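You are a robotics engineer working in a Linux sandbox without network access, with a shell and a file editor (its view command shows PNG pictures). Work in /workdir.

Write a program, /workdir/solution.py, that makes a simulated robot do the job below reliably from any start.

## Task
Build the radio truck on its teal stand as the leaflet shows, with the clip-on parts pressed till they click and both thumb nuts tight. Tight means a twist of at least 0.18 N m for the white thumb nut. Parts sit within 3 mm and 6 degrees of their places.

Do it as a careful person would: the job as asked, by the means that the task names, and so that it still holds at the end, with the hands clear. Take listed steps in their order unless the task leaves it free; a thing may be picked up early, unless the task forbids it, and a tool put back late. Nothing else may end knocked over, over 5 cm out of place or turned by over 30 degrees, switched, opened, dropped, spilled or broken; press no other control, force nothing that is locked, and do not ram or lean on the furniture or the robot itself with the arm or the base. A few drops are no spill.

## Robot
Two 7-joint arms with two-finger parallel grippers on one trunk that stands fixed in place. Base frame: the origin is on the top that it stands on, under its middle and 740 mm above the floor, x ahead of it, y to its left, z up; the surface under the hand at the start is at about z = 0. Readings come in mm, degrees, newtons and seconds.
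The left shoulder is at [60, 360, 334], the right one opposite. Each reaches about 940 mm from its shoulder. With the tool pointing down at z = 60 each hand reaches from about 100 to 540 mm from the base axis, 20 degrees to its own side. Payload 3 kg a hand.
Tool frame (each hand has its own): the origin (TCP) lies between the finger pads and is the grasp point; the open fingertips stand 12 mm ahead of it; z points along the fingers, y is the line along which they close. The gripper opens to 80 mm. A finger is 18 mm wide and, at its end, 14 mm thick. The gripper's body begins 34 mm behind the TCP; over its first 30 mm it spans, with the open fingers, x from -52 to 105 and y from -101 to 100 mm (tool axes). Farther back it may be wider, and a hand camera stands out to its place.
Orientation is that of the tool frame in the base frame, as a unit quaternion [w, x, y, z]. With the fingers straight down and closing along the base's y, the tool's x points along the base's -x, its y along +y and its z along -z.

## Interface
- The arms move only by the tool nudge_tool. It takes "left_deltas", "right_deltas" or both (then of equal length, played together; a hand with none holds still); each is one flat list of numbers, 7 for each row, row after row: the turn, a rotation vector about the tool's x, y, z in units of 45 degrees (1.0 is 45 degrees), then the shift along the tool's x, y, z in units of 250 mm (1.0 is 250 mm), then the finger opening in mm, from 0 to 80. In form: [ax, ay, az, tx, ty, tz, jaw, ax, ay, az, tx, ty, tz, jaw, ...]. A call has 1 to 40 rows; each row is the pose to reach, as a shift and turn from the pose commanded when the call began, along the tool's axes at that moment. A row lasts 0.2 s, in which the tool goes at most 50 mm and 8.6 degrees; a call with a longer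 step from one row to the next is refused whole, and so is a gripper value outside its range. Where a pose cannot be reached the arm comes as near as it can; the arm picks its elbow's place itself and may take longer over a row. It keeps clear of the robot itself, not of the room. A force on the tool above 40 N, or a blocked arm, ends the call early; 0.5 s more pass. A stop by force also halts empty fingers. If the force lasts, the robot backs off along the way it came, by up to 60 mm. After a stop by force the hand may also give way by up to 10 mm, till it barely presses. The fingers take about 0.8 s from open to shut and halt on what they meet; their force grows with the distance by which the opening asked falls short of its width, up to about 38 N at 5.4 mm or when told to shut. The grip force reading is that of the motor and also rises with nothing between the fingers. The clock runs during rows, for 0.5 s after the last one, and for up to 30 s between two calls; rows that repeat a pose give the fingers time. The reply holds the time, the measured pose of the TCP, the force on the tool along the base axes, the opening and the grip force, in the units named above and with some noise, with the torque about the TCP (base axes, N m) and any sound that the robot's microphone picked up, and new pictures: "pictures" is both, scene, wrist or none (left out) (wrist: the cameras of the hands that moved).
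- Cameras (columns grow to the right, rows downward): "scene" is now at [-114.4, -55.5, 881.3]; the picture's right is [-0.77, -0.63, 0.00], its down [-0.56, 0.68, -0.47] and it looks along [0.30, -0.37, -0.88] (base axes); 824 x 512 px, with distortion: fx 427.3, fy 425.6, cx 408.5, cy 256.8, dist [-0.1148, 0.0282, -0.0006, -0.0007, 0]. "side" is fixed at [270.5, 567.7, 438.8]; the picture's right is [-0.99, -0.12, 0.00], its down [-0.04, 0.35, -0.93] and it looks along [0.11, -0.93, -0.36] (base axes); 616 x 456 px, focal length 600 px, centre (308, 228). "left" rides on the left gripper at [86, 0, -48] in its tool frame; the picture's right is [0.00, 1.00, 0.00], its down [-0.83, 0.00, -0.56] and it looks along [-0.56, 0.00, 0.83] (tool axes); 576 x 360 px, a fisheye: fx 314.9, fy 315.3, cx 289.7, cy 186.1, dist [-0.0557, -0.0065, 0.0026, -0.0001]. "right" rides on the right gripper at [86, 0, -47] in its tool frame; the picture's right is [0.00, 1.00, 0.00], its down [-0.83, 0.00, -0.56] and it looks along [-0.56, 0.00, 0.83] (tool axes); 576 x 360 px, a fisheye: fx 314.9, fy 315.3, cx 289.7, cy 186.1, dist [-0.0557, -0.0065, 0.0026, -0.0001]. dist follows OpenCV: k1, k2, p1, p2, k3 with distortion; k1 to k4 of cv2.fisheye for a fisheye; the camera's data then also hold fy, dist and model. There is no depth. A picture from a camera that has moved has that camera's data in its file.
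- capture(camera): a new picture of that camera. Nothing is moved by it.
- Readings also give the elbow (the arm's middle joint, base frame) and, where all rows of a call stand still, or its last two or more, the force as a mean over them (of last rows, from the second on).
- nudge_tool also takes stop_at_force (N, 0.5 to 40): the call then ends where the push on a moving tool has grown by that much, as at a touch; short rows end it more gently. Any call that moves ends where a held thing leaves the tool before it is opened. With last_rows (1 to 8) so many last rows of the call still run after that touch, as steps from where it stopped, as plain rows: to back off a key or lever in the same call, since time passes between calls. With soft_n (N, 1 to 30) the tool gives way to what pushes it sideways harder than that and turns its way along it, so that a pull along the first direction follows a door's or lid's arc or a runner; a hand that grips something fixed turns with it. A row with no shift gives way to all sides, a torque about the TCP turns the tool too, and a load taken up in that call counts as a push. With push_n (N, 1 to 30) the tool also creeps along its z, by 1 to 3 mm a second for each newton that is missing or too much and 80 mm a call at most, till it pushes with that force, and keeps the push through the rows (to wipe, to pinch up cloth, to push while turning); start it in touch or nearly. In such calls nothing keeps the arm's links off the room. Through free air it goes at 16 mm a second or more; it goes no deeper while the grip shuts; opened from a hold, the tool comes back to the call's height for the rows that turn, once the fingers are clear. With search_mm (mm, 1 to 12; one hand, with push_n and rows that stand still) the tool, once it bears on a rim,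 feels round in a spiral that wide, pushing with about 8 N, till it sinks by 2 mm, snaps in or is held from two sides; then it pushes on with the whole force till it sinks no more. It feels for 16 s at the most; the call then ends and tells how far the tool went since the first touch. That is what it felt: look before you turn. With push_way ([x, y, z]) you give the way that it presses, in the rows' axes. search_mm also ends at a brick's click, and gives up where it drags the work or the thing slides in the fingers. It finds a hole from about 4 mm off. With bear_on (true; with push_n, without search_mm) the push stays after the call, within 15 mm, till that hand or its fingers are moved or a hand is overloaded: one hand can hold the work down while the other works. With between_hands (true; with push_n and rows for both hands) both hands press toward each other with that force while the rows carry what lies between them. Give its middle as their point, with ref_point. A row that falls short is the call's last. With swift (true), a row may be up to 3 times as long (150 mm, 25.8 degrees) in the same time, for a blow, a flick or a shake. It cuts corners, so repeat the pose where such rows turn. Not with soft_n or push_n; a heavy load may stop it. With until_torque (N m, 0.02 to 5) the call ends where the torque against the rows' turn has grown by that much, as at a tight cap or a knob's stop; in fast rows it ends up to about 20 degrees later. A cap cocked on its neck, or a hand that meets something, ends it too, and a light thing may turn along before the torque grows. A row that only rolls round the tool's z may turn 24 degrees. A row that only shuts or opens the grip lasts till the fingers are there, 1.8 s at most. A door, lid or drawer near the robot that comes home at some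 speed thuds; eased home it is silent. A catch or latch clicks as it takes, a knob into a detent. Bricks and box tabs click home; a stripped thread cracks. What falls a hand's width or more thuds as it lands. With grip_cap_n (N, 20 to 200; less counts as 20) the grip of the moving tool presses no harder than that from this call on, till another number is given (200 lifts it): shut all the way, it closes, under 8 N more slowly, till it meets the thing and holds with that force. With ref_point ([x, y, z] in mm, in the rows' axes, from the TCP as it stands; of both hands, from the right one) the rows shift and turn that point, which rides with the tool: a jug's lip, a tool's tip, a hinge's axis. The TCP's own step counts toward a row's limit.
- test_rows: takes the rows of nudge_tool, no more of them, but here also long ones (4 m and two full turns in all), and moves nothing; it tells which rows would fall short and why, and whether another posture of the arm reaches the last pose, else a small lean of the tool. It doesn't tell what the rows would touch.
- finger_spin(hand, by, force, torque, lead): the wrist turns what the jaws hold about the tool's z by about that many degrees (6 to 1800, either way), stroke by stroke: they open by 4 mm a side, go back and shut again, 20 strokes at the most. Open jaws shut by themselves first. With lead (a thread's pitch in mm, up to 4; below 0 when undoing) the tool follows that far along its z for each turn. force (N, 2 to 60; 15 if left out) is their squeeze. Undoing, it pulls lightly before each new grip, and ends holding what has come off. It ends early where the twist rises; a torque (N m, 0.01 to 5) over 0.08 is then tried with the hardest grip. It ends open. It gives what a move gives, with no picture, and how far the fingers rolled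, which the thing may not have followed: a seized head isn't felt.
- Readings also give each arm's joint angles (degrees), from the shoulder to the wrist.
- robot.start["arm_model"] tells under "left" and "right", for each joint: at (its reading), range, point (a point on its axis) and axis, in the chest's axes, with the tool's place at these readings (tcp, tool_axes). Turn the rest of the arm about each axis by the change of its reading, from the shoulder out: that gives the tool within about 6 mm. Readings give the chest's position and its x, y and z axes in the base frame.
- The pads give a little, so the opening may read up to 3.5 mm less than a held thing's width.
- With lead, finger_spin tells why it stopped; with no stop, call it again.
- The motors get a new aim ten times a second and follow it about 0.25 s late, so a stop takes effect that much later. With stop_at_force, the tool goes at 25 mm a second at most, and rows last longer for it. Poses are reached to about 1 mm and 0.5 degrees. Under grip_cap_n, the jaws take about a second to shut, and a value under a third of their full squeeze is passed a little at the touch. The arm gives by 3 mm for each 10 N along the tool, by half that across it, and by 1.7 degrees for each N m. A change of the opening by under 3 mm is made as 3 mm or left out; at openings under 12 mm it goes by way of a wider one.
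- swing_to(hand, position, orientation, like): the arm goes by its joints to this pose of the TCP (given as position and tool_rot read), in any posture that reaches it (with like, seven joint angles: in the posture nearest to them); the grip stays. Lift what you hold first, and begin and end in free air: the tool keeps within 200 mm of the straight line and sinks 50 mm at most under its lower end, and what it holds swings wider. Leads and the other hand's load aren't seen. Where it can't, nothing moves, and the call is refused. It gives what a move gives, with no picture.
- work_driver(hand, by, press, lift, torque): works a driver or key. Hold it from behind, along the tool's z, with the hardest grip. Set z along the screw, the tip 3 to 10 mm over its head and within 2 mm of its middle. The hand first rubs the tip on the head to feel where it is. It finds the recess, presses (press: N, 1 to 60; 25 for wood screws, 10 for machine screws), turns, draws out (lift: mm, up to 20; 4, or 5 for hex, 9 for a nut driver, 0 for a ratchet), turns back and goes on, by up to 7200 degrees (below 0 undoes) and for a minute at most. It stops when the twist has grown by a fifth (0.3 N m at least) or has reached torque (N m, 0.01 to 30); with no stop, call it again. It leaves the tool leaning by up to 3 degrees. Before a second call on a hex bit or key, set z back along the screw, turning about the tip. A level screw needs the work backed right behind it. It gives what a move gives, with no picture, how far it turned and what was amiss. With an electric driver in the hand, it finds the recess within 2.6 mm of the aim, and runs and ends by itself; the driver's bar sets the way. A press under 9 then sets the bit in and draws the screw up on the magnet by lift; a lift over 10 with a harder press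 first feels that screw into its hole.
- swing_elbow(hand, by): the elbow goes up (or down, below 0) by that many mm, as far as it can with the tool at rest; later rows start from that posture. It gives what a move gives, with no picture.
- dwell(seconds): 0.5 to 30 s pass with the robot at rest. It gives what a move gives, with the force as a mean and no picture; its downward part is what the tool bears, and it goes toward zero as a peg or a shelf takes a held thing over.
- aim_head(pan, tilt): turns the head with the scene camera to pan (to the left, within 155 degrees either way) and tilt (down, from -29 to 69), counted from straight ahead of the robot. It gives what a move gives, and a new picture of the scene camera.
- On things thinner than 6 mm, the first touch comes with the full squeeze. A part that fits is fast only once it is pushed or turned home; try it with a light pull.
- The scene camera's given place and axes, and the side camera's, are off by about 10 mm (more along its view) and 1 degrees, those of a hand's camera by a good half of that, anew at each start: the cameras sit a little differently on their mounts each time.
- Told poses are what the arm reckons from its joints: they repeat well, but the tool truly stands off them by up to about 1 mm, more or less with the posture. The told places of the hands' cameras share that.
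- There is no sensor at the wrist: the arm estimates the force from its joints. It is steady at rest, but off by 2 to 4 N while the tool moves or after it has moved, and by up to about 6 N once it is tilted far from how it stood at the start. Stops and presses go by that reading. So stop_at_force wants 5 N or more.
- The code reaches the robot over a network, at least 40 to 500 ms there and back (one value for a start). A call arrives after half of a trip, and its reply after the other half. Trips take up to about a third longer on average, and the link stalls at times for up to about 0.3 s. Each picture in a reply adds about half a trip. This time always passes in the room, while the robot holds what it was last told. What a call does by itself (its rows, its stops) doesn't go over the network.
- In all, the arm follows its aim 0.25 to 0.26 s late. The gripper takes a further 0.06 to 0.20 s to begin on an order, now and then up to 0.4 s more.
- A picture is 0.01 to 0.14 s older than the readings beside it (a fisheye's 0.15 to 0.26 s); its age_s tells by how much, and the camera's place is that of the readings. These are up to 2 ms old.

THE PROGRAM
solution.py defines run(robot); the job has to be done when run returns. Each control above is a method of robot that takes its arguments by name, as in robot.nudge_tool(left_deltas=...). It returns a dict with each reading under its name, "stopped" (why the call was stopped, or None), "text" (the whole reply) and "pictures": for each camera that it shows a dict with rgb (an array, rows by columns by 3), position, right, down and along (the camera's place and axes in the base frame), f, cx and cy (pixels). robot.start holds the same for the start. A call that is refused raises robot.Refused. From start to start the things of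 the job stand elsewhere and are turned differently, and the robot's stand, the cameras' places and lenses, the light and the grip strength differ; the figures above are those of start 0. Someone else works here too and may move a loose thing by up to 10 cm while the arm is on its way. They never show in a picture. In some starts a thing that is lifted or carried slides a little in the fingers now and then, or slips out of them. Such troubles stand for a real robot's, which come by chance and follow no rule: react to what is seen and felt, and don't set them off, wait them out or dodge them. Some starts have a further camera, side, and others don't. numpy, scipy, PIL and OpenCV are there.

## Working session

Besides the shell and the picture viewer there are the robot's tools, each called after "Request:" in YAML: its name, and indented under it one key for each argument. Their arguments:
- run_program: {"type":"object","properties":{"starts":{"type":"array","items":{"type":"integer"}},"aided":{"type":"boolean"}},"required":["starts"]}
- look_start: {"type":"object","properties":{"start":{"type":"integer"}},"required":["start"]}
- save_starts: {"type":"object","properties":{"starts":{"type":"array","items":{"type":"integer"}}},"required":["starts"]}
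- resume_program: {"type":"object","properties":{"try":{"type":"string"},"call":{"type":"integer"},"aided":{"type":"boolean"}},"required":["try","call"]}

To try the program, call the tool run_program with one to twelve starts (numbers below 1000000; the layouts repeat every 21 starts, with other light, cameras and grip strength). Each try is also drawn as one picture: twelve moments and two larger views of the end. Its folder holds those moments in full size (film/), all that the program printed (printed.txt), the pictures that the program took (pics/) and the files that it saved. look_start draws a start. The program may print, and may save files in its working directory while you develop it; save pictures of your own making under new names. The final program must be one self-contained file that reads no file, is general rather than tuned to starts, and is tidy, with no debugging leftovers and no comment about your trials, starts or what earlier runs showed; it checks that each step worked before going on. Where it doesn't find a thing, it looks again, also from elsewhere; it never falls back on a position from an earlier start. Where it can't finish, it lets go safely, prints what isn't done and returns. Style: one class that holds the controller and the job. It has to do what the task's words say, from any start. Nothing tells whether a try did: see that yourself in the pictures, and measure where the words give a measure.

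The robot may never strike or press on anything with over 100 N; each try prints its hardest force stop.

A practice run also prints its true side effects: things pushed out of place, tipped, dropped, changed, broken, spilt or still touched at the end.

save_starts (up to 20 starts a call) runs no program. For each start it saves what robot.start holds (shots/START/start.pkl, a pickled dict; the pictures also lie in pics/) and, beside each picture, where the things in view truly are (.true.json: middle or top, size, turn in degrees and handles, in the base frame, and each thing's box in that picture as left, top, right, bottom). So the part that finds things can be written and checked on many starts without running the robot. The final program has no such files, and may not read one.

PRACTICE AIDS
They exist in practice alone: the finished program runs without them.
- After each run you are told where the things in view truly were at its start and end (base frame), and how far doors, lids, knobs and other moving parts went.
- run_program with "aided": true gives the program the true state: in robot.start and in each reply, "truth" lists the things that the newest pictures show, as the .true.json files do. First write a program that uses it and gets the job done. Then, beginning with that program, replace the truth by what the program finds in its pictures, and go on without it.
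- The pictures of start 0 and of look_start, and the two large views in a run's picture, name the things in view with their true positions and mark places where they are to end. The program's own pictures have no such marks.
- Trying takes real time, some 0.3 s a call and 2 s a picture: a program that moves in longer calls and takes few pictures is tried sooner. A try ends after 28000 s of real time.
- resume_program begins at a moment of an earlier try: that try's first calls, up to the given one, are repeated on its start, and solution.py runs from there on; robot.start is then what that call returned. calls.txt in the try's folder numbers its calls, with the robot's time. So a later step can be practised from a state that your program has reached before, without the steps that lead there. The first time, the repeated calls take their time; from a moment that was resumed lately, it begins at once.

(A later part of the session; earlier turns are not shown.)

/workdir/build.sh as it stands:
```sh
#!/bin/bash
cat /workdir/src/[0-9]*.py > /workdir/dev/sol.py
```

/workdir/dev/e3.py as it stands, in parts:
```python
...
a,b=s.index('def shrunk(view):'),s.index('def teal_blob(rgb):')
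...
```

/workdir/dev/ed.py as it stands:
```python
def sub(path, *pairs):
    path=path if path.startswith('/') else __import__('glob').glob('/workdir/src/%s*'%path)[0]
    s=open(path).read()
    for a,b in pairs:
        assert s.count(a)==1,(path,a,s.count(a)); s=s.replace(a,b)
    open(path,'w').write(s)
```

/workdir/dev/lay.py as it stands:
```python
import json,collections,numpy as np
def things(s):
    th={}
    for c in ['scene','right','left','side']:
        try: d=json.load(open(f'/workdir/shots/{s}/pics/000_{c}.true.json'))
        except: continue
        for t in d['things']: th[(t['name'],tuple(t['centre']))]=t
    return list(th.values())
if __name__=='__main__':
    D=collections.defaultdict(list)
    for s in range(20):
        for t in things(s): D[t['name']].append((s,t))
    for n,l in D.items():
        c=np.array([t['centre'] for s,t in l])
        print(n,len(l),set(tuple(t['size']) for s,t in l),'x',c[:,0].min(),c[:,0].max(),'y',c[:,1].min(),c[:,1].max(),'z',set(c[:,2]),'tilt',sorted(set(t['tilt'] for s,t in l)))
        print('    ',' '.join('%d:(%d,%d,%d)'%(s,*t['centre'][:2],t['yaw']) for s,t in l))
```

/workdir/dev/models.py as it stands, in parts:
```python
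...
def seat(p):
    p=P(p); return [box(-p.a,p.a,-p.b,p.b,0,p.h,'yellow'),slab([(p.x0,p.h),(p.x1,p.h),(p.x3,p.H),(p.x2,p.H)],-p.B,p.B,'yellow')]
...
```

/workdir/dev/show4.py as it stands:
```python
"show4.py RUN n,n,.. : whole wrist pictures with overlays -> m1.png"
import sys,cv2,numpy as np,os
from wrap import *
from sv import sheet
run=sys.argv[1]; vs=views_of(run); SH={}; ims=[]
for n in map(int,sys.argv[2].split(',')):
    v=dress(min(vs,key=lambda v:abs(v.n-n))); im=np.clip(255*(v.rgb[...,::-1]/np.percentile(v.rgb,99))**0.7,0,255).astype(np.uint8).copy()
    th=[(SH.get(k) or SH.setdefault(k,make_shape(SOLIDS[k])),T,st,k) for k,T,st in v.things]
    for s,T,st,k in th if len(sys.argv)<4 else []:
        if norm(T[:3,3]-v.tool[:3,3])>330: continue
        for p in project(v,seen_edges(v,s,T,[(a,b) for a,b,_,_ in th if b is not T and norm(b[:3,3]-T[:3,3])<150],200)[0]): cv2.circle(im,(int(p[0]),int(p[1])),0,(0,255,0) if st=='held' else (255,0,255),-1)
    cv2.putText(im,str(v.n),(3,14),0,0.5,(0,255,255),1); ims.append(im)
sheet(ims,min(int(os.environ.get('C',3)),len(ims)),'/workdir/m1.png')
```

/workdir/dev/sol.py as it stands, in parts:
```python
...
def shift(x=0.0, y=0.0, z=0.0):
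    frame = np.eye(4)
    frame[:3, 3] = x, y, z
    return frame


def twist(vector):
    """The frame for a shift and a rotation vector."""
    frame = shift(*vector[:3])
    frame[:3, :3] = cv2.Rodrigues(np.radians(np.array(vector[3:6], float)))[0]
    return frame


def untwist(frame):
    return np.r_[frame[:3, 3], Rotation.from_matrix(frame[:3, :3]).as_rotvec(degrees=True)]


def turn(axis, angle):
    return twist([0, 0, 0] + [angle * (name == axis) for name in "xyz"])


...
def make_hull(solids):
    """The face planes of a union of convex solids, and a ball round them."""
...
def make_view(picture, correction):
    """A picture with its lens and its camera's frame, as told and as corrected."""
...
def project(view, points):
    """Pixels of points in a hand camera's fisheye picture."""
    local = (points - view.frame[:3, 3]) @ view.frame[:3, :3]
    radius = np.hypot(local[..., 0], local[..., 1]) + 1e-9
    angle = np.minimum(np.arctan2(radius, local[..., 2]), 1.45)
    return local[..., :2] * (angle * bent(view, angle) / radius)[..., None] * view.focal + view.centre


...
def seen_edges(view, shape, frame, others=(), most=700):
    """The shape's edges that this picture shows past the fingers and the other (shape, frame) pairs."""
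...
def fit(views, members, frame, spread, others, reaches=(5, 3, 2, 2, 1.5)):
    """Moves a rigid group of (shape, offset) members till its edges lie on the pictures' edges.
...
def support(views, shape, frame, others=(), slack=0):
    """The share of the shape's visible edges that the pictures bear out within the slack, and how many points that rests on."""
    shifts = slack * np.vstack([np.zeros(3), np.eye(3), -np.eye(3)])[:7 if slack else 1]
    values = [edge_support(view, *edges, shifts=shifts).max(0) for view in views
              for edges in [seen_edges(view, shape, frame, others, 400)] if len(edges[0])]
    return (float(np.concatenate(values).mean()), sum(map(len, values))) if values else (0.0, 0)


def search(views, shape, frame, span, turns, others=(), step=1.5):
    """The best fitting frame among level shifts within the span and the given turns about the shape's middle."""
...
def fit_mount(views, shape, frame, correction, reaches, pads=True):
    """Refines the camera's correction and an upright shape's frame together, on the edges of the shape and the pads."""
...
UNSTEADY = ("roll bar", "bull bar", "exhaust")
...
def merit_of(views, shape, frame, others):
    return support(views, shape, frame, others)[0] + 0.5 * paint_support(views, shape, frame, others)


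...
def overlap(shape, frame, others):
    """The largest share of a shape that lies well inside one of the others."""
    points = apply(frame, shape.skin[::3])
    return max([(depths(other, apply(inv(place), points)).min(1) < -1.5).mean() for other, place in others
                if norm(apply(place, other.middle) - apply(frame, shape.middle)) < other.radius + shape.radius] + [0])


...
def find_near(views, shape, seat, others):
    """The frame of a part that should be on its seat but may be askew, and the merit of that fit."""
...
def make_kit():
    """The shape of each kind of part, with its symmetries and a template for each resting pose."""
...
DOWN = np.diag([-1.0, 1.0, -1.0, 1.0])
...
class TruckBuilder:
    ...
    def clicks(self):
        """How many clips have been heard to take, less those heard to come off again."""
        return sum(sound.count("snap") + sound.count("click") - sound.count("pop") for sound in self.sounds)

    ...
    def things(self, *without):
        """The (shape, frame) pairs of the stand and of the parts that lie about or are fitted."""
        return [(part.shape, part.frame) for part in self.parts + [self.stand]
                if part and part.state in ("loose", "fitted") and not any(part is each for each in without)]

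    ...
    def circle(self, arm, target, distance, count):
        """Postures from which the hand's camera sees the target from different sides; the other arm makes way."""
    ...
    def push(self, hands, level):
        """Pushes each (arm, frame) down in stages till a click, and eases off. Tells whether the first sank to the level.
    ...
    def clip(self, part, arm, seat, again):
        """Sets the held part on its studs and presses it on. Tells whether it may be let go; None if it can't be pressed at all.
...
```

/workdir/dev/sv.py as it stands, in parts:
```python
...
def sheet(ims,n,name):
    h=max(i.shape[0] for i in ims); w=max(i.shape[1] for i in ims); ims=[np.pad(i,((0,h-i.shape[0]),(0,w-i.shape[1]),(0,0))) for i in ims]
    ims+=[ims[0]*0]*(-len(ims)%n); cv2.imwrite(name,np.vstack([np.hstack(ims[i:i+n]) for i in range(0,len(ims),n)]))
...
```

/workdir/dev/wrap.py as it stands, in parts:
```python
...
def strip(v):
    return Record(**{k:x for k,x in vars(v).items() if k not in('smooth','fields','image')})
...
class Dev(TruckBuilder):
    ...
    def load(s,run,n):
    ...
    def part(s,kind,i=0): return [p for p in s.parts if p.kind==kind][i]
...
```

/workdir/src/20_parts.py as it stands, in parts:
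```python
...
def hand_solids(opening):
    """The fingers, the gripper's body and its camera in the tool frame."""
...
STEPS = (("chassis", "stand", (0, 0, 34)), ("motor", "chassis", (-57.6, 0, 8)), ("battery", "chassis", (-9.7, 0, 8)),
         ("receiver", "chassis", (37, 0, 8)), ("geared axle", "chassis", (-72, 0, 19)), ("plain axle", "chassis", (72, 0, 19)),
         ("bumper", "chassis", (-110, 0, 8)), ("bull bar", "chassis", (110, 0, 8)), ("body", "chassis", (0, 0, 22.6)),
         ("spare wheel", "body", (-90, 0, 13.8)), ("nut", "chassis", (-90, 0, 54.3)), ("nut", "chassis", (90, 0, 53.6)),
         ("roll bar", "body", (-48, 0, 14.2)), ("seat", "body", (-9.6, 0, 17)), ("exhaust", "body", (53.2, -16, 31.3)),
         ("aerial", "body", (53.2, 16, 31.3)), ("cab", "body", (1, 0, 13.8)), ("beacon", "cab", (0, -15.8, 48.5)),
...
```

```bash
cd /workdir; for d in runs/07[0-7]*; do echo "$(basename $d) $(grep -a -A14 '== roll bar' $d/log.txt | grep -a -E '== roll|pecks|carrier' | sed 's/== roll bar//; s/^[0-9]* //' | tr '\n' ' ' | cut -c1-260)"; done | cut -c1-290
```

```text
070_start57  right 3.73 [-10 0 33 0 -48 0] 8.00 4.00 [48 48] carrier [-0.1 0.3 -0.3 0.0 0.0 -0.1] 0.50 200 carrier [-0.8 0.3 -0.2 -0.0 0.0 0.1] 0.49 229 carrier [0.3 0.3 -0.3 0.1 0.0 0.1] 0.44 293 pecks [4.0 4.1 4.0 3.8 3.9 4.0 4.0 3.9 3.8 4.2 3.9 3.9 3.8 3.8 4.0 3.9 3.9 
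070_start58  right 3.86 [10 0 33 73 0 164] 8.00 4.00 [48 48] carrier [1.3 -0.8 -0.4 0.0 0.1 0.6] 0.49 186 carrier [1.0 -0.8 -0.3 0.0 0.1 0.1] 0.40 231 carrier [-0.7 -0.7 -0.2 -0.1 0.1 0.5] 0.38 293 pecks [2.04] at [-0.3 0.8 -0.2] 
070_start59  right 3.88 [-10 0 33 0 -48 0] 8.00 4.00 [48 48] carrier [0.2 -0.4 -0.6 0.0 0.0 0.7] 0.43 235 carrier [0.0 -0.4 -0.5 0.0 0.1 0.5] 0.42 241 carrier [1.6 -0.4 -0.5 0.0 0.2 -0.2] 0.35 289 pecks [2.9 2.6 2.7 2.7 2.8 3.0 0.5] at [-1.6 -0.1 -0.1] 
070_start60  right 3.84 [10 0 33 73 0 164] 8.00 4.00 [48 48] carrier [1.8 0.4 -0.3 -0.0 0.1 -1.4] 0.37 192 carrier [-1.3 0.4 -0.4 0.0 -0.1 -0.6] 0.32 239 carrier [-1.0 0.5 -0.3 -0.0 0.0 -0.5] 0.26 307 pecks [0.89] at [0.4 0.3 -0.1] 
070_start73 
070_start77  left 3.85 [10 0 33 73 0 164] 8.00 4.00 [48 48] carrier [1.3 -1.6 -0.4 -0.0 0.0 -0.6] 0.59 249 carrier [2.4 -1.7 -0.6 -0.0 0.0 0.1] 0.59 253 carrier [1.3 -1.6 -0.4 -0.0 0.1 -0.6] 0.58 286 pecks [1.30] at [0.1 -0.2 -0.0] 
071_start43  right 3.85 [-10 0 33 0 -48 0] 8.00 4.00 [48 48] carrier [1.3 -0.0 0.4 0.0 -0.1 -0.2] 0.37 200 carrier [1.6 -0.1 0.2 -0.0 -0.1 0.0] 0.38 220 carrier [2.1 -0.1 0.1 -0.0 -0.1 -0.1] 0.42 281 pecks [1.84] at [-0.7 0.9 0.0] 
071_start61  right 3.82 [-10 0 33 0 -48 0] 8.00 4.00 [48 48] carrier [3.0 -0.2 -0.4 0.0 0.1 0.8] 0.55 200 carrier [2.9 -0.4 -0.4 0.0 0.1 -0.1] 0.46 230 carrier [1.6 -0.4 -0.1 0.0 0.1 -0.2] 0.39 288 pecks [0.16] at [0.3 -0.6 -0.1] 
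071_start76  right 4.00 [-10 0 33 0 -48 0] 8.00 4.00 [48 48] carrier [0.8 -0.2 -0.2 0.0 -0.1 0.7] 0.57 213 carrier [-0.7 -0.1 -0.4 -0.0 -0.0 -0.1] 0.51 225 carrier [-0.9 -0.2 -0.3 -0.1 0.1 0.2] 0.48 288 pecks [3.7 3.5 2.7 3.0 3.4 3.1 3.5 3.5 3.3 3.2 3.0 2.7 1.1] at [-0.2 
071_start79  right 3.87 [10 0 33 73 0 164] 8.00 4.00 [48 48] carrier [1.8 0.0 -0.9 0.0 0.1 0.7] 0.49 207 carrier [2.2 -0.1 -0.8 0.0 0.1 0.7] 0.42 236 carrier [0.4 -0.1 -0.4 0.1 0.1 0.6] 0.33 287 pecks [2.52 2.22] at [-0.3 0.1 3.2] carrier [1.5 0.1 -0.7 0.0 0.1 0.2] 0.45 1
071_start80  right 3.89 [-10 0 33 0 -48 0] 8.00 4.00 [48 48] carrier [0.3 -0.5 -0.0 0.0 -0.0 -0.1] 0.56 223 carrier [0.5 -0.5 -0.1 -0.0 -0.1 0.2] 0.53 250 carrier [-1.5 -0.5 -0.1 -0.1 -0.1 0.2] 0.44 302 pecks [1.57] at [0.5 -0.1 0.1] 
071_start94  right 3.81 [10 0 33 73 0 164] 8.00 4.00 [48 48] carrier [0.8 0.2 -0.3 -0.0 0.1 -0.2] 0.53 150 carrier [-0.1 0.2 -0.3 0.0 -0.1 -0.1] 0.46 211 carrier [-0.7 0.2 -0.2 -0.0 -0.1 -0.0] 0.45 279 pecks [0.65] at [0.0 0.6 0.1] 
072_start105  right 4.14 [-11 0 38 0 -64 0] 8.00 4.00 [32 64] carrier [0.9 -1.0 -0.8 -0.0 0.1 -0.0] 0.58 203 carrier [1.1 -1.0 -0.8 -0.0 0.1 0.0] 0.56 210 carrier [1.3 -1.1 -0.7 -0.0 0.2 -0.1] 0.49 266 pecks [1.32] at [-0.3 0.2 0.1] carrier [1.5 -0.9 -0.8 -0.0 0.2 0.5] 0.5
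072_start107  right 3.84 [-10 0 33 0 -48 0] 8.00 4.00 [48 48] carrier [0.7 0.4 0.0 0.1 0.1 0.6] 0.55 219 carrier [-0.8 0.4 0.0 0.0 -0.1 0.6] 0.50 237 carrier [-0.6 0.5 -0.3 0.0 -0.1 0.0] 0.48 295 pecks [2.13] at [-0.6 0.3 0.1] carrier [0.3 0.5 0.2 0.0 0.1 -0.0] 0.49 193 
072_start108  right 3.81 [10 0 33 73 0 164] 8.00 4.00 [48 48] carrier [0.9 -0.3 -0.3 0.0 0.0 0.5] 0.48 203 carrier [-1.0 -0.5 -0.5 0.0 0.1 1.3] 0.51 230 carrier [-0.5 -0.5 -0.2 -0.1 0.1 0.5] 0.45 299 pecks [2.8 2.8 2.7 2.5 2.5 2.5 2.8 2.7 2.7 2.2] at [1.2 -0.3 -0.2] carrie
072_start110  right 3.69 [10 0 33 73 0 164] 8.00 4.00 [48 48] carrier [2.5 0.1 -0.5 -0.0 0.1 0.7] 0.54 241 carrier [2.9 -0.1 -0.5 -0.0 0.1 -0.0] 0.53 250 carrier [2.7 -0.1 -0.5 -0.0 0.1 -0.0] 0.45 296 pecks [2.5 2.5 2.5 1.1] at [-0.6 1.9 0.0] 
072_start113  right 3.75 [10 0 33 73 0 164] 8.00 4.00 [48 48] carrier [1.7 -0.6 -0.5 0.0 0.0 -0.0] 0.52 245 carrier [0.6 -0.5 -0.3 0.0 0.1 0.0] 0.53 252 carrier [0.8 -0.6 -0.4 -0.0 0.0 0.1] 0.53 290 pecks [0.20] at [-0.3 0.6 -0.1] 
072_start119  left 3.85 [-10 0 33 0 -48 0] 8.00 4.00 [48 48] carrier [0.5 -2.4 -0.9 -0.0 0.1 -0.8] 0.47 210 carrier [0.6 -2.4 -0.8 -0.0 0.2 -0.6] 0.44 229 carrier [1.1 -2.5 -0.8 -0.0 0.3 -0.8] 0.36 296 pecks [1.44] at [-0.4 -0.1 0.0] 
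073_start109 
073_start111  right 3.68 [-10 0 33 0 -48 0] 8.00 4.00 [48 48] carrier [1.0 0.5 -0.1 -0.0 -0.0 0.8] 0.49 224 carrier [0.0 0.4 -0.3 -0.0 -0.0 0.9] 0.47 244 carrier [0.2 0.4 -0.2 0.1 0.0 0.7] 0.44 307 pecks [0.66] at [0.1 -0.1 -0.1] 
073_start112  right 3.80 [-10 0 33 0 -48 0] 8.00 4.00 [48 48] carrier [1.3 -0.0 -0.1 -0.0 -0.0 -0.1] 0.44 220 carrier [1.1 0.0 -0.0 -0.0 -0.1 0.2] 0.39 246 carrier [-1.0 -0.0 -0.1 0.0 -0.1 0.0] 0.34 288 pecks [2.06] at [-0.5 0.2 0.2] carrier [0.6 0.1 0.0 0.0 -0.1 0.2] 0.40
073_start114  right 3.82 [-10 0 33 0 -48 0] 8.00 4.00 [48 48] carrier [1.5 0.1 -0.4 -0.0 0.0 0.1] 0.35 229 carrier [0.6 0.1 -0.2 -0.0 0.0 0.3] 0.34 237 carrier [-1.1 0.0 -0.1 0.1 -0.0 0.2] 0.29 294 pecks [2.9 3.1 3.0 2.8 2.8 2.8 3.0 3.0 3.0 2.5 2.7 0.3] at [1.5 -1.0 -2.9] 
073_start116  right 3.76 [-10 0 33 0 -48 0] 8.00 4.00 [48 48] carrier [1.0 -0.6 -0.9 0.0 0.2 -0.2] 0.47 203 carrier [-0.5 -0.5 -0.6 -0.0 0.1 0.7] 0.40 238 carrier [0.9 -1.1 -0.8 -0.0 0.2 0.7] 0.36 299 pecks [0.90] at [0.4 0.8 0.2] 
073_start117 
074_start117 
075_start121  right 3.87 [10 0 33 73 0 164] 8.00 4.00 [48 48] carrier [1.5 -0.6 -0.9 0.0 0.1 0.2] 0.50 205 carrier [1.6 -0.6 -0.9 0.0 0.1 0.1] 0.47 239 carrier [0.5 -0.6 -0.7 0.0 0.1 0.2] 0.38 296 carrier [-0.5 -0.0 -0.7 -0.0 0.2 0.2] 0.65 1342  right 3.70 [10 0 33 73 0 16
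075_start130  right 3.75 [10 0 33 73 0 164] 8.00 4.00 [48 48] carrier [0.9 1.4 -0.1 -0.0 -0.0 0.7] 0.54 224 carrier [0.9 1.4 -0.1 -0.0 -0.1 0.2] 0.53 251 carrier [-0.6 1.5 -0.3 0.1 -0.0 -0.2] 0.46 302 pecks [2.9 2.9 2.9 2.7 2.8 2.8 2.8 2.7 2.9 1.0] at [1.1 -1.1 -0.3] 
075_start133  left 3.96 [-10 0 33 0 -48 0] 8.00 4.00 [48 48] carrier [1.8 -0.1 -0.8 -0.0 0.2 -0.0] 0.49 241 carrier [2.0 -0.2 -0.9 -0.0 0.1 -0.0] 0.49 244 carrier [1.8 -0.1 -0.8 -0.0 0.2 0.0] 0.43 283 pecks [0.50] at [-0.2 -0.3 0.0] 
075_start138  left 3.80 [-10 0 33 0 -48 0] 8.00 4.00 [48 48] carrier [-0.1 -0.3 -0.1 -0.0 -0.0 -0.8] 0.55 234 carrier [0.9 -0.4 -0.3 -0.0 -0.0 0.1] 0.53 257 carrier [-1.4 -0.3 -0.1 -0.1 -0.1 -0.6] 0.48 302 pecks [0.57] at [0.1 -0.0 -0.1] 
075_start141  right 3.75 [10 0 33 73 0 164] 8.00 4.00 [48 48] carrier [0.3 0.1 -0.4 0.0 0.1 0.8] 0.48 195 carrier [-0.7 0.1 -0.2 0.0 0.0 0.6] 0.47 223 carrier [-0.3 0.2 -0.2 -0.0 0.1 0.1] 0.43 289 pecks [3.0 3.0 3.0 2.9 2.8 2.7 2.8 3.2 3.1 2.5 2.4 2.2] at [0.7 -0.7 -3.0] 
075_start144  right 3.82 [10 0 33 73 0 164] 8.00 4.00 [48 48] carrier [0.1 0.0 -0.1 0.0 0.1 0.6] 0.42 203 carrier [0.2 -0.0 -0.1 -0.0 0.1 0.7] 0.40 228 carrier [-0.5 0.0 -0.2 -0.1 0.1 -0.1] 0.38 288 pecks [2.4 2.9 2.6 3.3 3.4 3.0 2.8 3.3 2.3 3.6 3.5 3.6 0.9] at [-0.5 -0.6 
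076_start122  right 3.91 [-10 0 33 0 -48 0] 8.00 4.00 [48 48] carrier [-0.4 -0.8 0.1 -0.0 -0.0 -1.4] 0.46 195 carrier [0.3 -0.6 -0.1 0.0 0.0 -1.6] 0.48 217 carrier [-0.1 -0.8 -0.5 -0.1 0.2 -1.5] 0.49 274 pecks [1.02] at [0.4 -0.4 -0.1] 
076_start124  right 3.81 [-10 0 33 0 -48 0] 8.00 4.00 [48 48] carrier [0.6 -0.5 -0.4 -0.0 0.0 -0.0] 0.39 239 carrier [0.8 -0.5 -0.4 -0.0 0.0 0.0] 0.40 247 carrier [1.1 -0.5 -0.3 0.0 0.1 0.1] 0.39 304 pecks [2.8 3.0 3.0 3.0 3.8 3.2 3.7 3.6 3.6 3.7 3.8 4.1 1.2] at [0.6 -0.0 
076_start127  right 3.81 [-10 0 33 0 -48 0] 8.00 4.00 [48 48] carrier [1.5 -1.1 -0.2 0.0 -0.0 0.6] 0.41 234 carrier [1.6 -1.1 -0.2 0.0 -0.0 0.7] 0.42 244 carrier [0.4 -1.1 -0.1 -0.2 -0.1 -0.1] 0.39 304 pecks [0.29] at [-0.2 0.6 0.2] 
076_start132 
076_start136  right 3.85 [10 0 33 73 0 164] 8.00 4.00 [48 48] carrier [-0.7 -0.0 -0.0 -0.0 0.0 -0.7] 0.40 149 carrier [-0.1 0.8 -0.2 -0.0 -0.0 -0.7] 0.37 186 carrier [-0.1 0.5 -0.1 -0.0 0.0 -0.8] 0.29 261 pecks [1.66] at [-0.6 0.7 0.0] 
076_start139  right 3.75 [10 0 33 73 0 164] 8.00 4.00 [48 48] carrier [-0.1 -1.0 -0.2 0.0 0.1 0.1] 0.50 246 carrier [-0.4 -0.9 -0.2 0.0 -0.1 -0.2] 0.52 258 carrier [-0.4 -0.9 -0.3 -0.0 -0.2 -0.1] 0.51 301 pecks [3.1 3.2 3.2 3.1 3.2 3.4 3.0 0.9] at [-1.4 -0.8 3.3] 
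077_start126  right 4.51 [10 0 33 73 0 164] 8.00 4.00 [48 48] carrier [-0.0 -0.6 -0.3 -0.0 0.1 0.0] 0.58 198 carrier [-0.5 -0.6 -0.3 -0.0 -0.0 0.1] 0.55 249 carrier [-0.5 -0.6 -0.3 -0.1 -0.0 0.1] 0.52 310 pecks [0.53] at [0.2 0.4 0.1] 
077_start128  right 3.83 [10 0 33 73 0 164] 8.00 4.00 [48 48] carrier [1.6 -0.9 -0.5 0.0 0.0 -0.2] 0.48 217 carrier [1.6 -0.8 -0.5 0.0 -0.0 -0.4] 0.48 231 carrier [-0.9 -0.7 -0.4 -0.1 -0.0 0.1] 0.41 283 pecks [0.18] at [0.0 0.0 -0.2] 
077_start129  right 3.84 [10 0 33 73 0 164] 8.00 4.00 [48 48] carrier [1.8 0.2 -0.4 0.0 0.0 -0.1] 0.52 236 carrier [1.6 0.2 -0.4 -0.0 0.1 0.7] 0.48 260 carrier [-0.6 0.2 -0.4 0.1 -0.1 -0.0] 0.44 308 pecks [2.6 2.6 2.7 2.7 2.8 2.8 2.8 2.8 2.8 2.1] at [0.8 0.0 -0.1] 
077_start135  right 3.86 [10 0 33 73 0 164] 8.00 4.00 [48 48] carrier [0.9 -0.1 -0.1 -0.0 0.0 -0.7] 0.50 231 carrier [0.9 -0.1 -0.1 -0.0 0.0 -0.7] 0.49 240 carrier [1.1 -0.1 -0.2 0.1 0.0 -0.2] 0.49 298 pecks [3.8 4.4 1.9] at [0.8 0.5 -3.1] 
077_start137  right 3.77 [-10 0 33 0 -48 0] 8.00 4.00 [48 48] carrier [1.9 0.1 -0.6 -0.0 0.0 -0.2] 0.51 229 carrier [1.7 -0.2 -0.5 0.0 0.1 0.7] 0.50 237 carrier [1.5 -0.5 -0.3 0.0 0.2 0.8] 0.40 297 pecks [2.9 2.9 2.7 3.1 3.1 3.0 0.4] at [-1.3 -0.8 -0.0] 
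077_start140  left 3.85 [10 0 33 73 0 164] 8.00 4.00 [48 48] carrier [-0.3 -0.9 -0.4 -0.0 -0.0 0.4] 0.53 235 carrier [0.6 -0.9 -0.4 -0.0 0.2 0.1] 0.52 252 carrier [-0.4 -0.9 -0.3 -0.1 0.0 0.2] 0.48 307 pecks [1.96] at [0.9 0.3 -0.1] grep: runs/074_start117/log.txt: No such file or directory
```

```bash
cd /workdir/dev; cat > camel.py <<'E'
import re,glob,collections
from sol import *
st=collections.defaultdict(list)
for f in sorted(glob.glob('/workdir/runs/0[5-7]*/log.txt')):
    L=open(f,errors='ignore').read().splitlines()
    for i,l in enumerate(L):
        m=re.match(r'\d+ == (.*?) (left|right) ([\d.]+) \[([-\d ]+)\].*\[(\d+) (\d+)\]$',l)
        if not m: continue
        kind=m[1]; H=twist(np.array(m[4].split(),float))@DOWN; lean=int(m[6])
        if kind in('geared axle','plain axle'): continue
        c=H[:3,:3]@[86,0,-48]; el=np.degrees(np.arcsin(c[2]/norm(c)))
        if kind in('nut','spare wheel') or abs(np.degrees(np.arccos(-H[2,2]))-lean)>2: continue
        blk=[]
        for x in L[i+1:]:
            if ' -- ' in x: break
            blk.append(x)
        b=' '.join(blk); sure=[float(x.split()[-2]) for x in blk if ' carrier ' in x]
        if not sure or 'SLIP' in b: continue
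        st[kind,int(round(el/8)*8)].append((('put back' in b),np.mean(sure[:3])))
for k in sorted(st): print(k,len(st[k]),'back',sum(x[0] for x in st[k]),'sure %.2f'%np.mean([x[1] for x in st[k]]))
E
../py camel.py
```

```text
Traceback (most recent call last):
  File "/workdir/dev/camel.py", line 17, in <module>
    b=' '.join(blk); sure=[float(x.split()[-2]) for x in blk if ' carrier ' in x]
                           ~~~~~^^^^^^^^^^^^^^^
ValueError: could not convert string to float: '[0.66'
```

```bash
cd /workdir/dev; sed -i "s/sure=\[float(x.split()\[-2\])/sure=[float(x.split()[-2].strip('[]'))/; s/0\[5-7\]\*/0[67]*/" camel.py; ../py camel.py
```

```text
('aerial', -32) 1 back 0 sure 0.46
('aerial', 24) 3 back 0 sure 0.54
('aerial', 32) 18 back 3 sure 0.51
('aerial', 64) 31 back 0 sure 0.63
('battery', 16) 2 back 0 sure 0.44
('battery', 24) 1 back 0 sure 0.36
('battery', 32) 46 back 0 sure 0.37
('battery', 40) 10 back 0 sure 0.35
('battery', 48) 1 back 0 sure 0.35
('battery', 56) 3 back 0 sure 0.41
('beacon', 8) 5 back 0 sure 0.53
('beacon', 16) 3 back 0 sure 0.48
('beacon', 24) 12 back 0 sure 0.51
('beacon', 32) 64 back 2 sure 0.54
('beacon', 40) 2 back 0 sure 0.56
('beacon', 48) 2 back 0 sure 0.65
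('beacon', 56) 7 back 5 sure 0.63
('beacon', 64) 3 back 2 sure 0.56
('beacon', 72) 6 back 0 sure 0.68
('beacon', 80) 2 back 0 sure 0.63
('body', 16) 6 back 0 sure 0.34
('body', 24) 9 back 1 sure 0.27
('body', 32) 38 back 2 sure 0.36
('body', 40) 5 back 2 sure 0.34
('body', 48) 6 back 1 sure 0.40
('body', 56) 6 back 1 sure 0.38
('bull bar', -16) 9 back 3 sure 0.27
('bull bar', -8) 8 back 1 sure 0.26
('bull bar', 0) 1 back 0 sure 0.25
('bull bar', 32) 1 back 0 sure 0.28
('bull bar', 48) 4 back 0 sure 0.55
('bull bar', 64) 2 back 0 sure 0.46
('bull bar', 88) 45 back 7 sure 0.42
('bumper', 8) 2 back 0 sure 0.29
('bumper', 16) 3 back 0 sure 0.22
('bumper', 24) 7 back 0 sure 0.23
('bumper', 32) 2 back 0 sure 0.38
('bumper', 40) 14 back 0 sure 0.41
('bumper', 48) 34 back 0 sure 0.43
('bumper', 56) 1 back 0 sure 0.38
('bumper', 88) 1 back 0 sure 0.39
('cab', 24) 27 back 1 sure 0.45
('cab', 32) 4 back 0 sure 0.48
('cab', 40) 15 back 0 sure 0.50
('cab', 48) 2 back 0 sure 0.58
('cab', 56) 2 back 0 sure 0.60
('chassis', 24) 9 back 1 sure 0.59
('chassis', 32) 42 back 2 sure 0.57
('chassis', 40) 9 back 1 sure 0.61
('chassis', 48) 3 back 0 sure 0.75
('chassis', 56) 3 back 0 sure 0.68
('exhaust', -24) 7 back 0 sure 0.42
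('exhaust', -16) 44 back 0 sure 0.40
('motor', 0) 5 back 0 sure 0.47
('motor', 32) 47 back 0 sure 0.33
('motor', 40) 6 back 0 sure 0.35
('motor', 56) 1 back 0 sure 0.42
('motor', 64) 4 back 0 sure 0.45
('receiver', 24) 6 back 0 sure 0.33
('receiver', 32) 46 back 0 sure 0.35
('receiver', 40) 10 back 0 sure 0.32
('receiver', 48) 1 back 0 sure 0.37
('receiver', 56) 1 back 0 sure 0.03
('roll bar', -32) 1 back 0 sure 0.54
('roll bar', -16) 53 back 0 sure 0.48
('roll bar', 32) 3 back 0 sure 0.61
('seat', 16) 1 back 0 sure 0.51
('seat', 24) 11 back 0 sure 0.50
('seat', 32) 32 back 0 sure 0.44
('seat', 40) 7 back 1 sure 0.36
('seat', 48) 6 back 0 sure 0.39
```

```bash
cd /workdir/dev; grep -a -A8 '== roll bar' ../runs/077_start128/log.txt | cut -c1-150; grep -a -A12 '== roll bar' ../runs/072_start105/log.txt | cut -c1-150
```

```text
841 == roll bar right 3.83 [10 0 33 73 0 164] 8.00 4.00 [48 48]
844 place roll bar 1.21 [0.1 0.7 -0.1 -0.4 -0.2 0.0] 1
846 place roll bar 1.27 [-0.2 0.1 -0.7 0.1 0.1 0.0] 2
848 shut 49.10 50.60 34.70 [0.2 -0.2 -0.5 0.3 -0.2 -0.0]
854 same roll bar 0.85 
854 carrier [1.6 -0.9 -0.5 0.0 0.0 -0.2] 0.48 217
856 carrier [1.6 -0.8 -0.5 0.0 -0.0 -0.4] 0.48 231
858 carrier [-0.9 -0.7 -0.4 -0.1 -0.0 0.1] 0.41 283
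860 pecks [0.18] at [0.0 0.0 -0.2]
950 == roll bar right 4.14 [-11 0 38 0 -64 0] 8.00 4.00 [32 64]
955 place roll bar 1.13 [0.3 0.4 0.1 -0.4 0.0 -0.0] 6
957 place roll bar 1.13 [-0.1 -1.8 0.1 0.3 -0.2 0.1] 7
959 shut 49.00 50.60 36.20 [-0.3 0.3 0.4 0.1 0.1 -0.0]
966 SLID [1.0 0.7 0.0]
966 carrier [0.9 -1.0 -0.8 -0.0 0.1 -0.0] 0.58 203
968 carrier [1.1 -1.0 -0.8 -0.0 0.1 0.0] 0.56 210
970 carrier [1.3 -1.1 -0.7 -0.0 0.2 -0.1] 0.49 266
972 pecks [1.32] at [-0.3 0.2 0.1]
973 pushed [0.1 0.1 -0.1] 10.70
974 pushed [0.6 -0.6 -1.0] 19.50
975 pushed [0.9 -0.6 -1.9] 23.10
976 pushed [1.0 -1.4 -2.9] 27.10
```

```bash
cd /workdir/dev; ../py show4.py 077_start128 854,856,858; cp ../m1.png /tmp/a.png; ../py show4.py 072_start105 966,968,970; ../py -c "
import cv2,numpy as np
cv2.imwrite('/workdir/m1.png',np.vstack([cv2.imread('/tmp/a.png'),cv2.imread('/workdir/m1.png')]))"; for n in 722 724 726 736 812; do cat ../runs/078_start160/pics/${n}_right.json | cut -c1-160; echo; done
```

```text
{"position": [326.2, 52.9, 130.4], "right": [0.9999, -0.0117, 0.004], "down": [-0.0055, -0.1317, 0.9912], "along": [-0.011, -0.9913, -0.1317], "f": 314.9, "cx":

{"position": [323.2, 51.0, 99.5], "right": [1.0, 0.0054, 0.0037], "down": [-0.0029, -0.131, 0.9914], "along": [0.0058, -0.9914, -0.131], "f": 314.9, "cx": 289.7

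{"position": [325.5, 49.7, 81.2], "right": [0.9999, -0.0131, 0.0027], "down": [-0.0043, -0.1289, 0.9916], "along": [-0.0126, -0.9916, -0.129], "f": 314.9, "cx":

{"position": [324.6, 53.1, 81.0], "right": [1.0, -0.0044, 0.0027], "down": [-0.0032, -0.1289, 0.9917], "along": [-0.0041, -0.9917, -0.1289], "f": 314.9, "cx": 2

{"position": [325.1, 54.9, 130.5], "right": [0.9991, -0.0428, -0.0004], "down": [-0.0052, -0.1296, 0.9915], "along": [-0.0425, -0.9907, -0.1296], "f": 314.9, "c
```

View /workdir/m1.png

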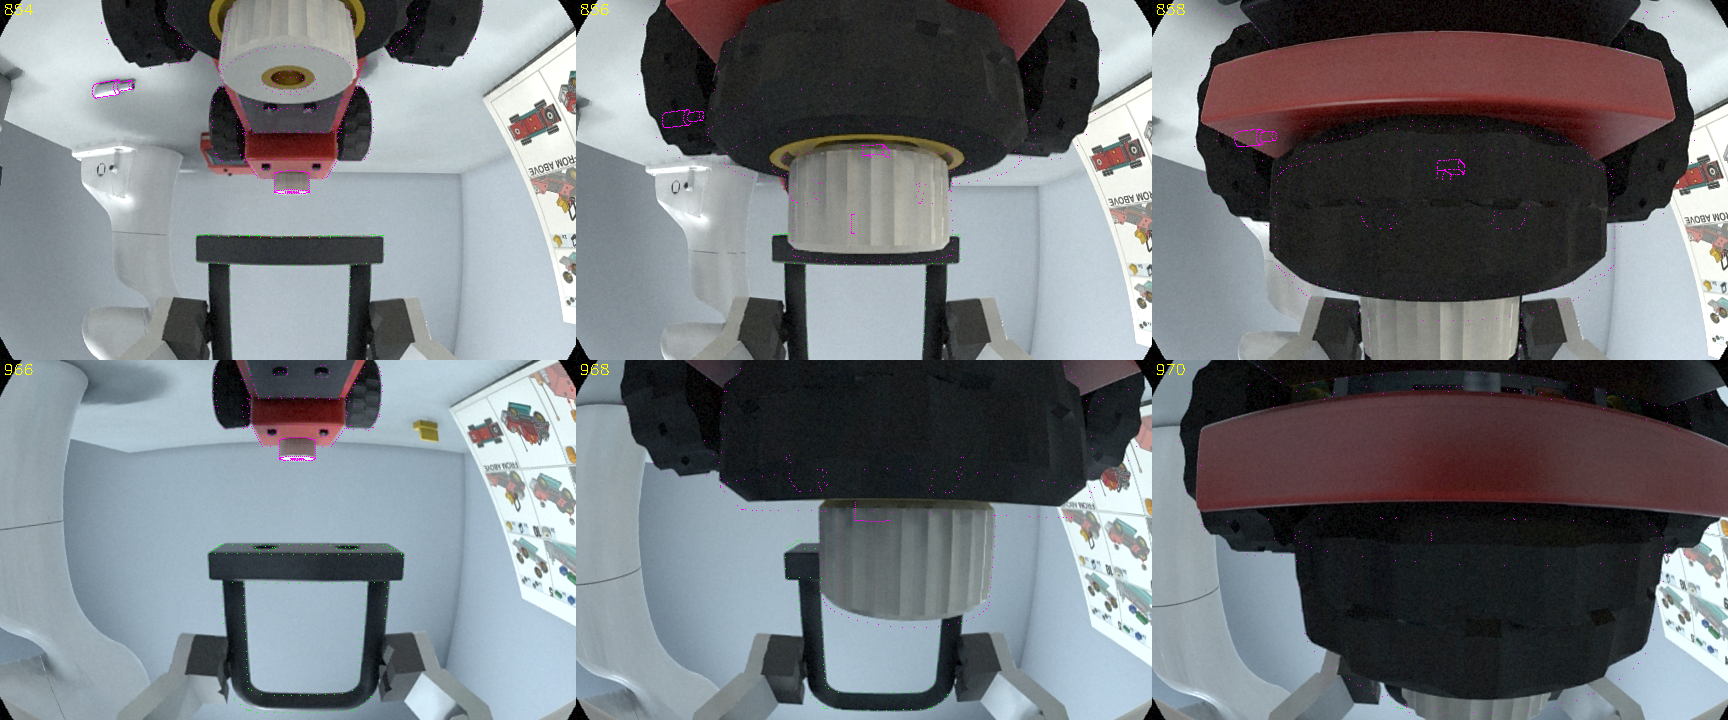

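```bash
cd /workdir/dev; cat > rbs.py <<'E'
import re,glob,sys
kind=sys.argv[1]
for f in sorted(glob.glob('/workdir/runs/0[67]*/log.txt')):
    L=open(f,errors='ignore').read().splitlines(); on=False; o=[]
    for l in L:
        if ' -- ' in l: on=(' -- '+kind) in l
        if not on: continue
        w=l.split()
        if ' == ' in l: o.append('|=')
        elif ' pecks ' in l: h=re.search(r'\[(.*?)\]',l)[1].split(); o.append('p%d(%s>%s)'%(len(h),max(h,key=float),h[-1]))
        elif ' pushed ' in l: o.append('%s/%d'%(re.search(r'\[(.*?)\]',l)[1].split()[2],float(w[-1])))
        elif 'heard' in l: o.append('CLICK' if 'snap' in l or 'click' in l else 'snd')
        elif ' thumb ' in l: o.append('THUMB')
        elif 'put back' in l: o.append('BACK')
        elif 'SLID' in l: o.append('slid'+re.search(r'\[(.*?)\]',l)[0].replace(' ',','))
        elif 'SLIP' in l: o.append('SLIP')
    if o: print(f.split('/')[-2].replace('start',''),*o)
E
../py rbs.py 'roll bar' | cut -c1-230
```

```text
060_4 |= p21(3.9>3.5) -0.2/20 p21(3.7>3.6) -0.8/25 THUMB -0.2/13 -0.2/21 |= p1(-0.07>-0.07) -0.5/15 p5(2.1>-0.2) CLICK -1.3/18
060_7 |= p1(1.24>1.24) CLICK -1.4/15
060_9 |= p21(4.1>4.1) 0.1/14 p21(4.0>3.0) -0.2/19 THUMB CLICK -0.4/16
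062_5 |= p1(2.00>2.00) CLICK -1.0/19
064_0 |= SLIP |= p21(4.4>4.0) -0.1/19 p8(4.2>1.6) CLICK -1.1/17
064_2 |= p21(3.6>2.5) -0.7/18 p21(3.4>2.6) -0.4/18 THUMB CLICK -0.2/22
066_29 |= p1(1.84>1.84) CLICK -3.5/7
066_32 |= p1(1.18>1.18) CLICK -1.0/15
066_33 |= p1(0.46>0.46) CLICK -2.5/15
066_34 |= p1(0.61>0.61) CLICK -2.0/15
066_35 |= p1(0.68>0.68) CLICK -1.3/16
067_42 |= slid[1.0,1.0,0.0] p4(3.0>0.9) CLICK -1.8/15
067_45 |= p1(0.46>0.46) CLICK -1.5/21
067_48 |= p4(3.2>2.2) -2.0/15 CLICK -2.9/23
067_54 |= p3(2.4>0.7) CLICK -2.3/14
067_56 |= p21(3.7>2.8) -0.3/18 p21(3.9>3.6) -0.9/17 THUMB -8.3/1 -11.7/1 -14.9/0 |= THUMB -8.7/0 -11.9/0 -15.1/0 |=
070_57 |= p24(4.2>1.3) CLICK -1.5/18
070_58 |= p1(2.04>2.04) -1.8/12 CLICK -3.0/19
070_59 |= p7(3.0>0.5) CLICK -1.6/8
070_60 |= p1(0.89>0.89) -1.9/9 CLICK -3.2/12
070_77 |= p1(1.30>1.30) -2.0/11 CLICK -3.0/16
071_43 |= p1(1.84>1.84) -1.5/2 -1.7/9 -2.0/15 CLICK -3.2/19
071_61 |= p1(0.16>0.16) -0.5/7 -0.8/15 CLICK -1.7/21
071_76 |= p13(3.7>1.1) -0.4/8 CLICK -1.7/15
071_79 |= p2(2.52>2.22) 0.0/11 -0.2/21 -0.6/28 THUMB 0.3/7 CLICK -0.8/16
071_80 |= p1(1.57>1.57) -1.6/3 -1.9/12 CLICK -3.0/13
071_94 |= p1(0.65>0.65) -1.1/5 -1.4/14 CLICK -2.2/16
072_105 |= slid[1.0,0.7,0.0] p1(1.32>1.32) -0.1/10 -1.0/19 -1.9/23 -2.9/27 THUMB 0.1/6 -0.4/12 CLICK -1.1/18
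072_107 |= p1(2.13>2.13) 0.0/9 -0.1/17 -0.2/22 -1.0/27 THUMB 0.3/9 CLICK -1.0/17
072_108 |= p10(2.8>2.2) 0.0/6 -0.2/14 -0.4/18 -2.0/21 THUMB 1.0/10 CLICK 0.3/21
072_110 |= p4(2.5>1.1) -0.2/10 -2.0/14 CLICK -2.9/21
072_113 |= p1(0.20>0.20) -1.0/4 -1.3/13 CLICK -2.2/14
072_119 |= p1(1.44>1.44) -1.6/4 -2.0/12 CLICK -3.2/15
073_111 |= p1(0.66>0.66) -0.3/11 CLICK -1.4/19
073_112 |= p1(2.06>2.06) 0.0/11 -0.1/19 -0.3/27
073_114 |= slid[1.0,0.7,0.0] p12(3.1>0.3) -0.4/7 CLICK -1.6/13
073_116 |= p1(0.90>0.90) -0.5/6 -2.5/11 CLICK -3.5/13
075_121 |= SLIP |= p36(3.0>1.0) -0.2/7 CLICK -1.4/14
075_130 |= p10(2.9>1.0) -1.1/8 CLICK -2.3/14
075_133 |= p1(0.50>0.50) -0.8/4 CLICK -2.1/11
075_138 |= p1(0.57>0.57) -0.2/10 CLICK -1.7/14
075_141 |= p12(3.2>2.2) -0.1/10 -0.5/17 CLICK -3.6/15
075_144 |= p13(3.6>0.9) -0.4/7 CLICK -1.7/13
076_122 |= p1(1.02>1.02) -0.2/8 CLICK -1.1/13
076_124 |= p13(4.1>1.2) -0.1/9 CLICK -1.4/14
076_127 |= p1(0.29>0.29) -0.7/6 -0.9/14 CLICK -1.9/19
076_136 |= p1(1.66>1.66) -0.1/6 -0.4/14 CLICK -3.9/10
076_139 |= p8(3.4>0.9) -0.4/8 CLICK -1.4/14
077_126 |= p1(0.53>0.53) -1.0/3 CLICK -1.7/15
077_128 |= p1(0.18>0.18) -1.1/4 CLICK -1.5/14
077_129 |= p10(2.8>2.1) -0.2/11 -0.5/18 CLICK -3.4/19
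077_135 |= p3(4.4>1.9) -0.2/10 CLICK -1.4/15
077_137 |= p7(3.1>0.4) -0.3/10 CLICK -1.2/15
077_140 |= p1(1.96>1.96) -0.7/9 CLICK -3.2/12
```

```bash
cd /workdir/dev; cat > /tmp/e2.py <<'E'
from ed import sub
sub('75_', ('''            if helpers is not None and self.clicks() == clicks:
                sunk = self.push([(arm, rest)] + helpers, np.inf if sunk else (seat @ part.grip)[2, 3] + 1.6)
''','''            if helpers is not None and self.clicks() == clicks:
                firm = self.push([(arm, rest)] + helpers, np.inf if sunk else (seat @ part.grip)[2, 3] + 1.6)
                sunk = firm and (sunk or part.kind not in UNSTEADY)
'''))
E
PYTHONPATH=. ../py /tmp/e2.py; cd ..; ./build.sh; cd dev; cat > top160.py <<'E'
import json,sys
from wrap import *
from sv import sheet
kit=make_kit(); d='/workdir/runs/078_start160/pics/'
def view(n,h):
    p=json.load(open(d+f'{n}_{h}.json')); p['rgb']=cv2.imread(d+f'{n}_{h}.png')[...,::-1].copy(); v=make_view(p,np.eye(4)); v.offset=np.zeros(3); v.opening=80
    cam=np.eye(4); cam[:3,:3]=np.array([[0,1,0],[-.83,0,-.56],[-.56,0,.83]]).T; cam[:3,3]=86,0,-48
    v.tool=v.told@inv(cam); v.blockers=[(make_hull(hand_solids(78)[:5]),v.tool)]; return v
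vs=[view(n,'left') for n in(817,819,821,823,826)]
stand=shift(325.3,-100,0)@turn('z',-90); F={'stand':stand}; things=[(kit['stand'],stand)]
for k,c,p in STEPS[:12]:
    F[k]=F[c]@shift(*p); things.append((kit[k],F[k]))
corr,b=fit_mount(vs,kit['body'],F['body'],np.eye(4),(8,6,4,3,2,2),pads=False); print(untwist(corr),untwist(inv(F['body'])@b))
C=b@inv(F['body']); things=[(s,C@T) for s,T in things]
sh=kit['roll bar']; seat=b@shift(-48,0,14.2)
pickle.dump(([strip(v) for v in vs],things,seat),open('/tmp/t160.pkl','wb'))
t=time.time(); f,m=find_near(vs,sh,seat,things); print(untwist(inv(seat)@f),m,time.time()-t)
best=[]
for a in(-75,-60,-45,-30,30,45,60,75,90):
    p=seat@shift(8.8*np.sign(a))@turn('y',a)@shift(-8.8*np.sign(a))
    o=search(vs[-2:],sh,p,9,[(0,0,z) for z in(-10,0,10)],things); o=fit(vs,[(sh,np.eye(4))],o,(3,3,3,5,5,5),things)
    m=merit_of(vs,sh,o,things); best.append((m,o)); print(a,untwist(inv(seat)@o),'%.2f'%m,support(vs,sh,o,things),overlap(sh,o,things),time.time()-t)
o=max(best,key=lambda x:x[0])[1]; ims=[]
for v in vs:
    im=np.clip(255*(v.rgb[...,::-1]/np.percentile(v.rgb,99))**0.6,0,255).astype(np.uint8).copy()
    for p in project(v,seen_edges(v,sh,o,things,300)[0]): cv2.circle(im,(int(p[0]),int(p[1])),0,(0,255,0),-1)
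    ims.append(im)
sheet(ims,3,'/workdir/m1.png')
E
../py top160.py
```

```text
[-8.22 -9.49 33.37  1.03  1.82 -2.46] [  0.78   0.94 -56.39   0.     0.     1.42]
[-0.91  0.68 -0.21  0.77  1.12  0.34] 0.2807934710209798 0.8322310447692871
-75 [  1.85 -13.47   9.55  -5.54 -77.35  -9.08] 0.24 (0.07002643495798111, 1568) 0.030864197530864196 1.0268712043762207
-60 [-10.33  -0.5    7.4    1.37 -60.79   0.46] 0.28 (0.07161971926689148, 1657) 0.030864197530864196 1.213780164718628
-45 [ -3.07  -7.86   5.76   0.07 -44.04  -2.16] 0.20 (0.04073406010866165, 1786) 0.0 1.410045862197876
-30 [ -2.15  -9.17   5.08   0.56 -29.68  -2.19] 0.22 (0.06928309798240662, 1691) 0.0 1.6070170402526855
30 [-7.89 -0.3   3.88  2.96 29.09 -9.62] 0.24 (0.07224433869123459, 1716) 0.0 1.7987756729125977
45 [10.97 -3.64  7.8   4.75 46.2  -8.23] 0.29 (0.04549713060259819, 1816) 0.0 1.986341953277588
60 [11.59  5.56  9.78 -0.78 61.07  0.67] 0.38 (0.09452207386493683, 1826) 0.0 2.1743061542510986
75 [16.48  5.18  9.32  0.7  77.52  2.19] 0.36 (0.09459627419710159, 1732) 0.0 2.364307165145874
90 [16.35  6.29  8.38  7.43 89.53 -8.08] 0.31 (0.06382331997156143, 1689) 0.0 2.5449118614196777
```

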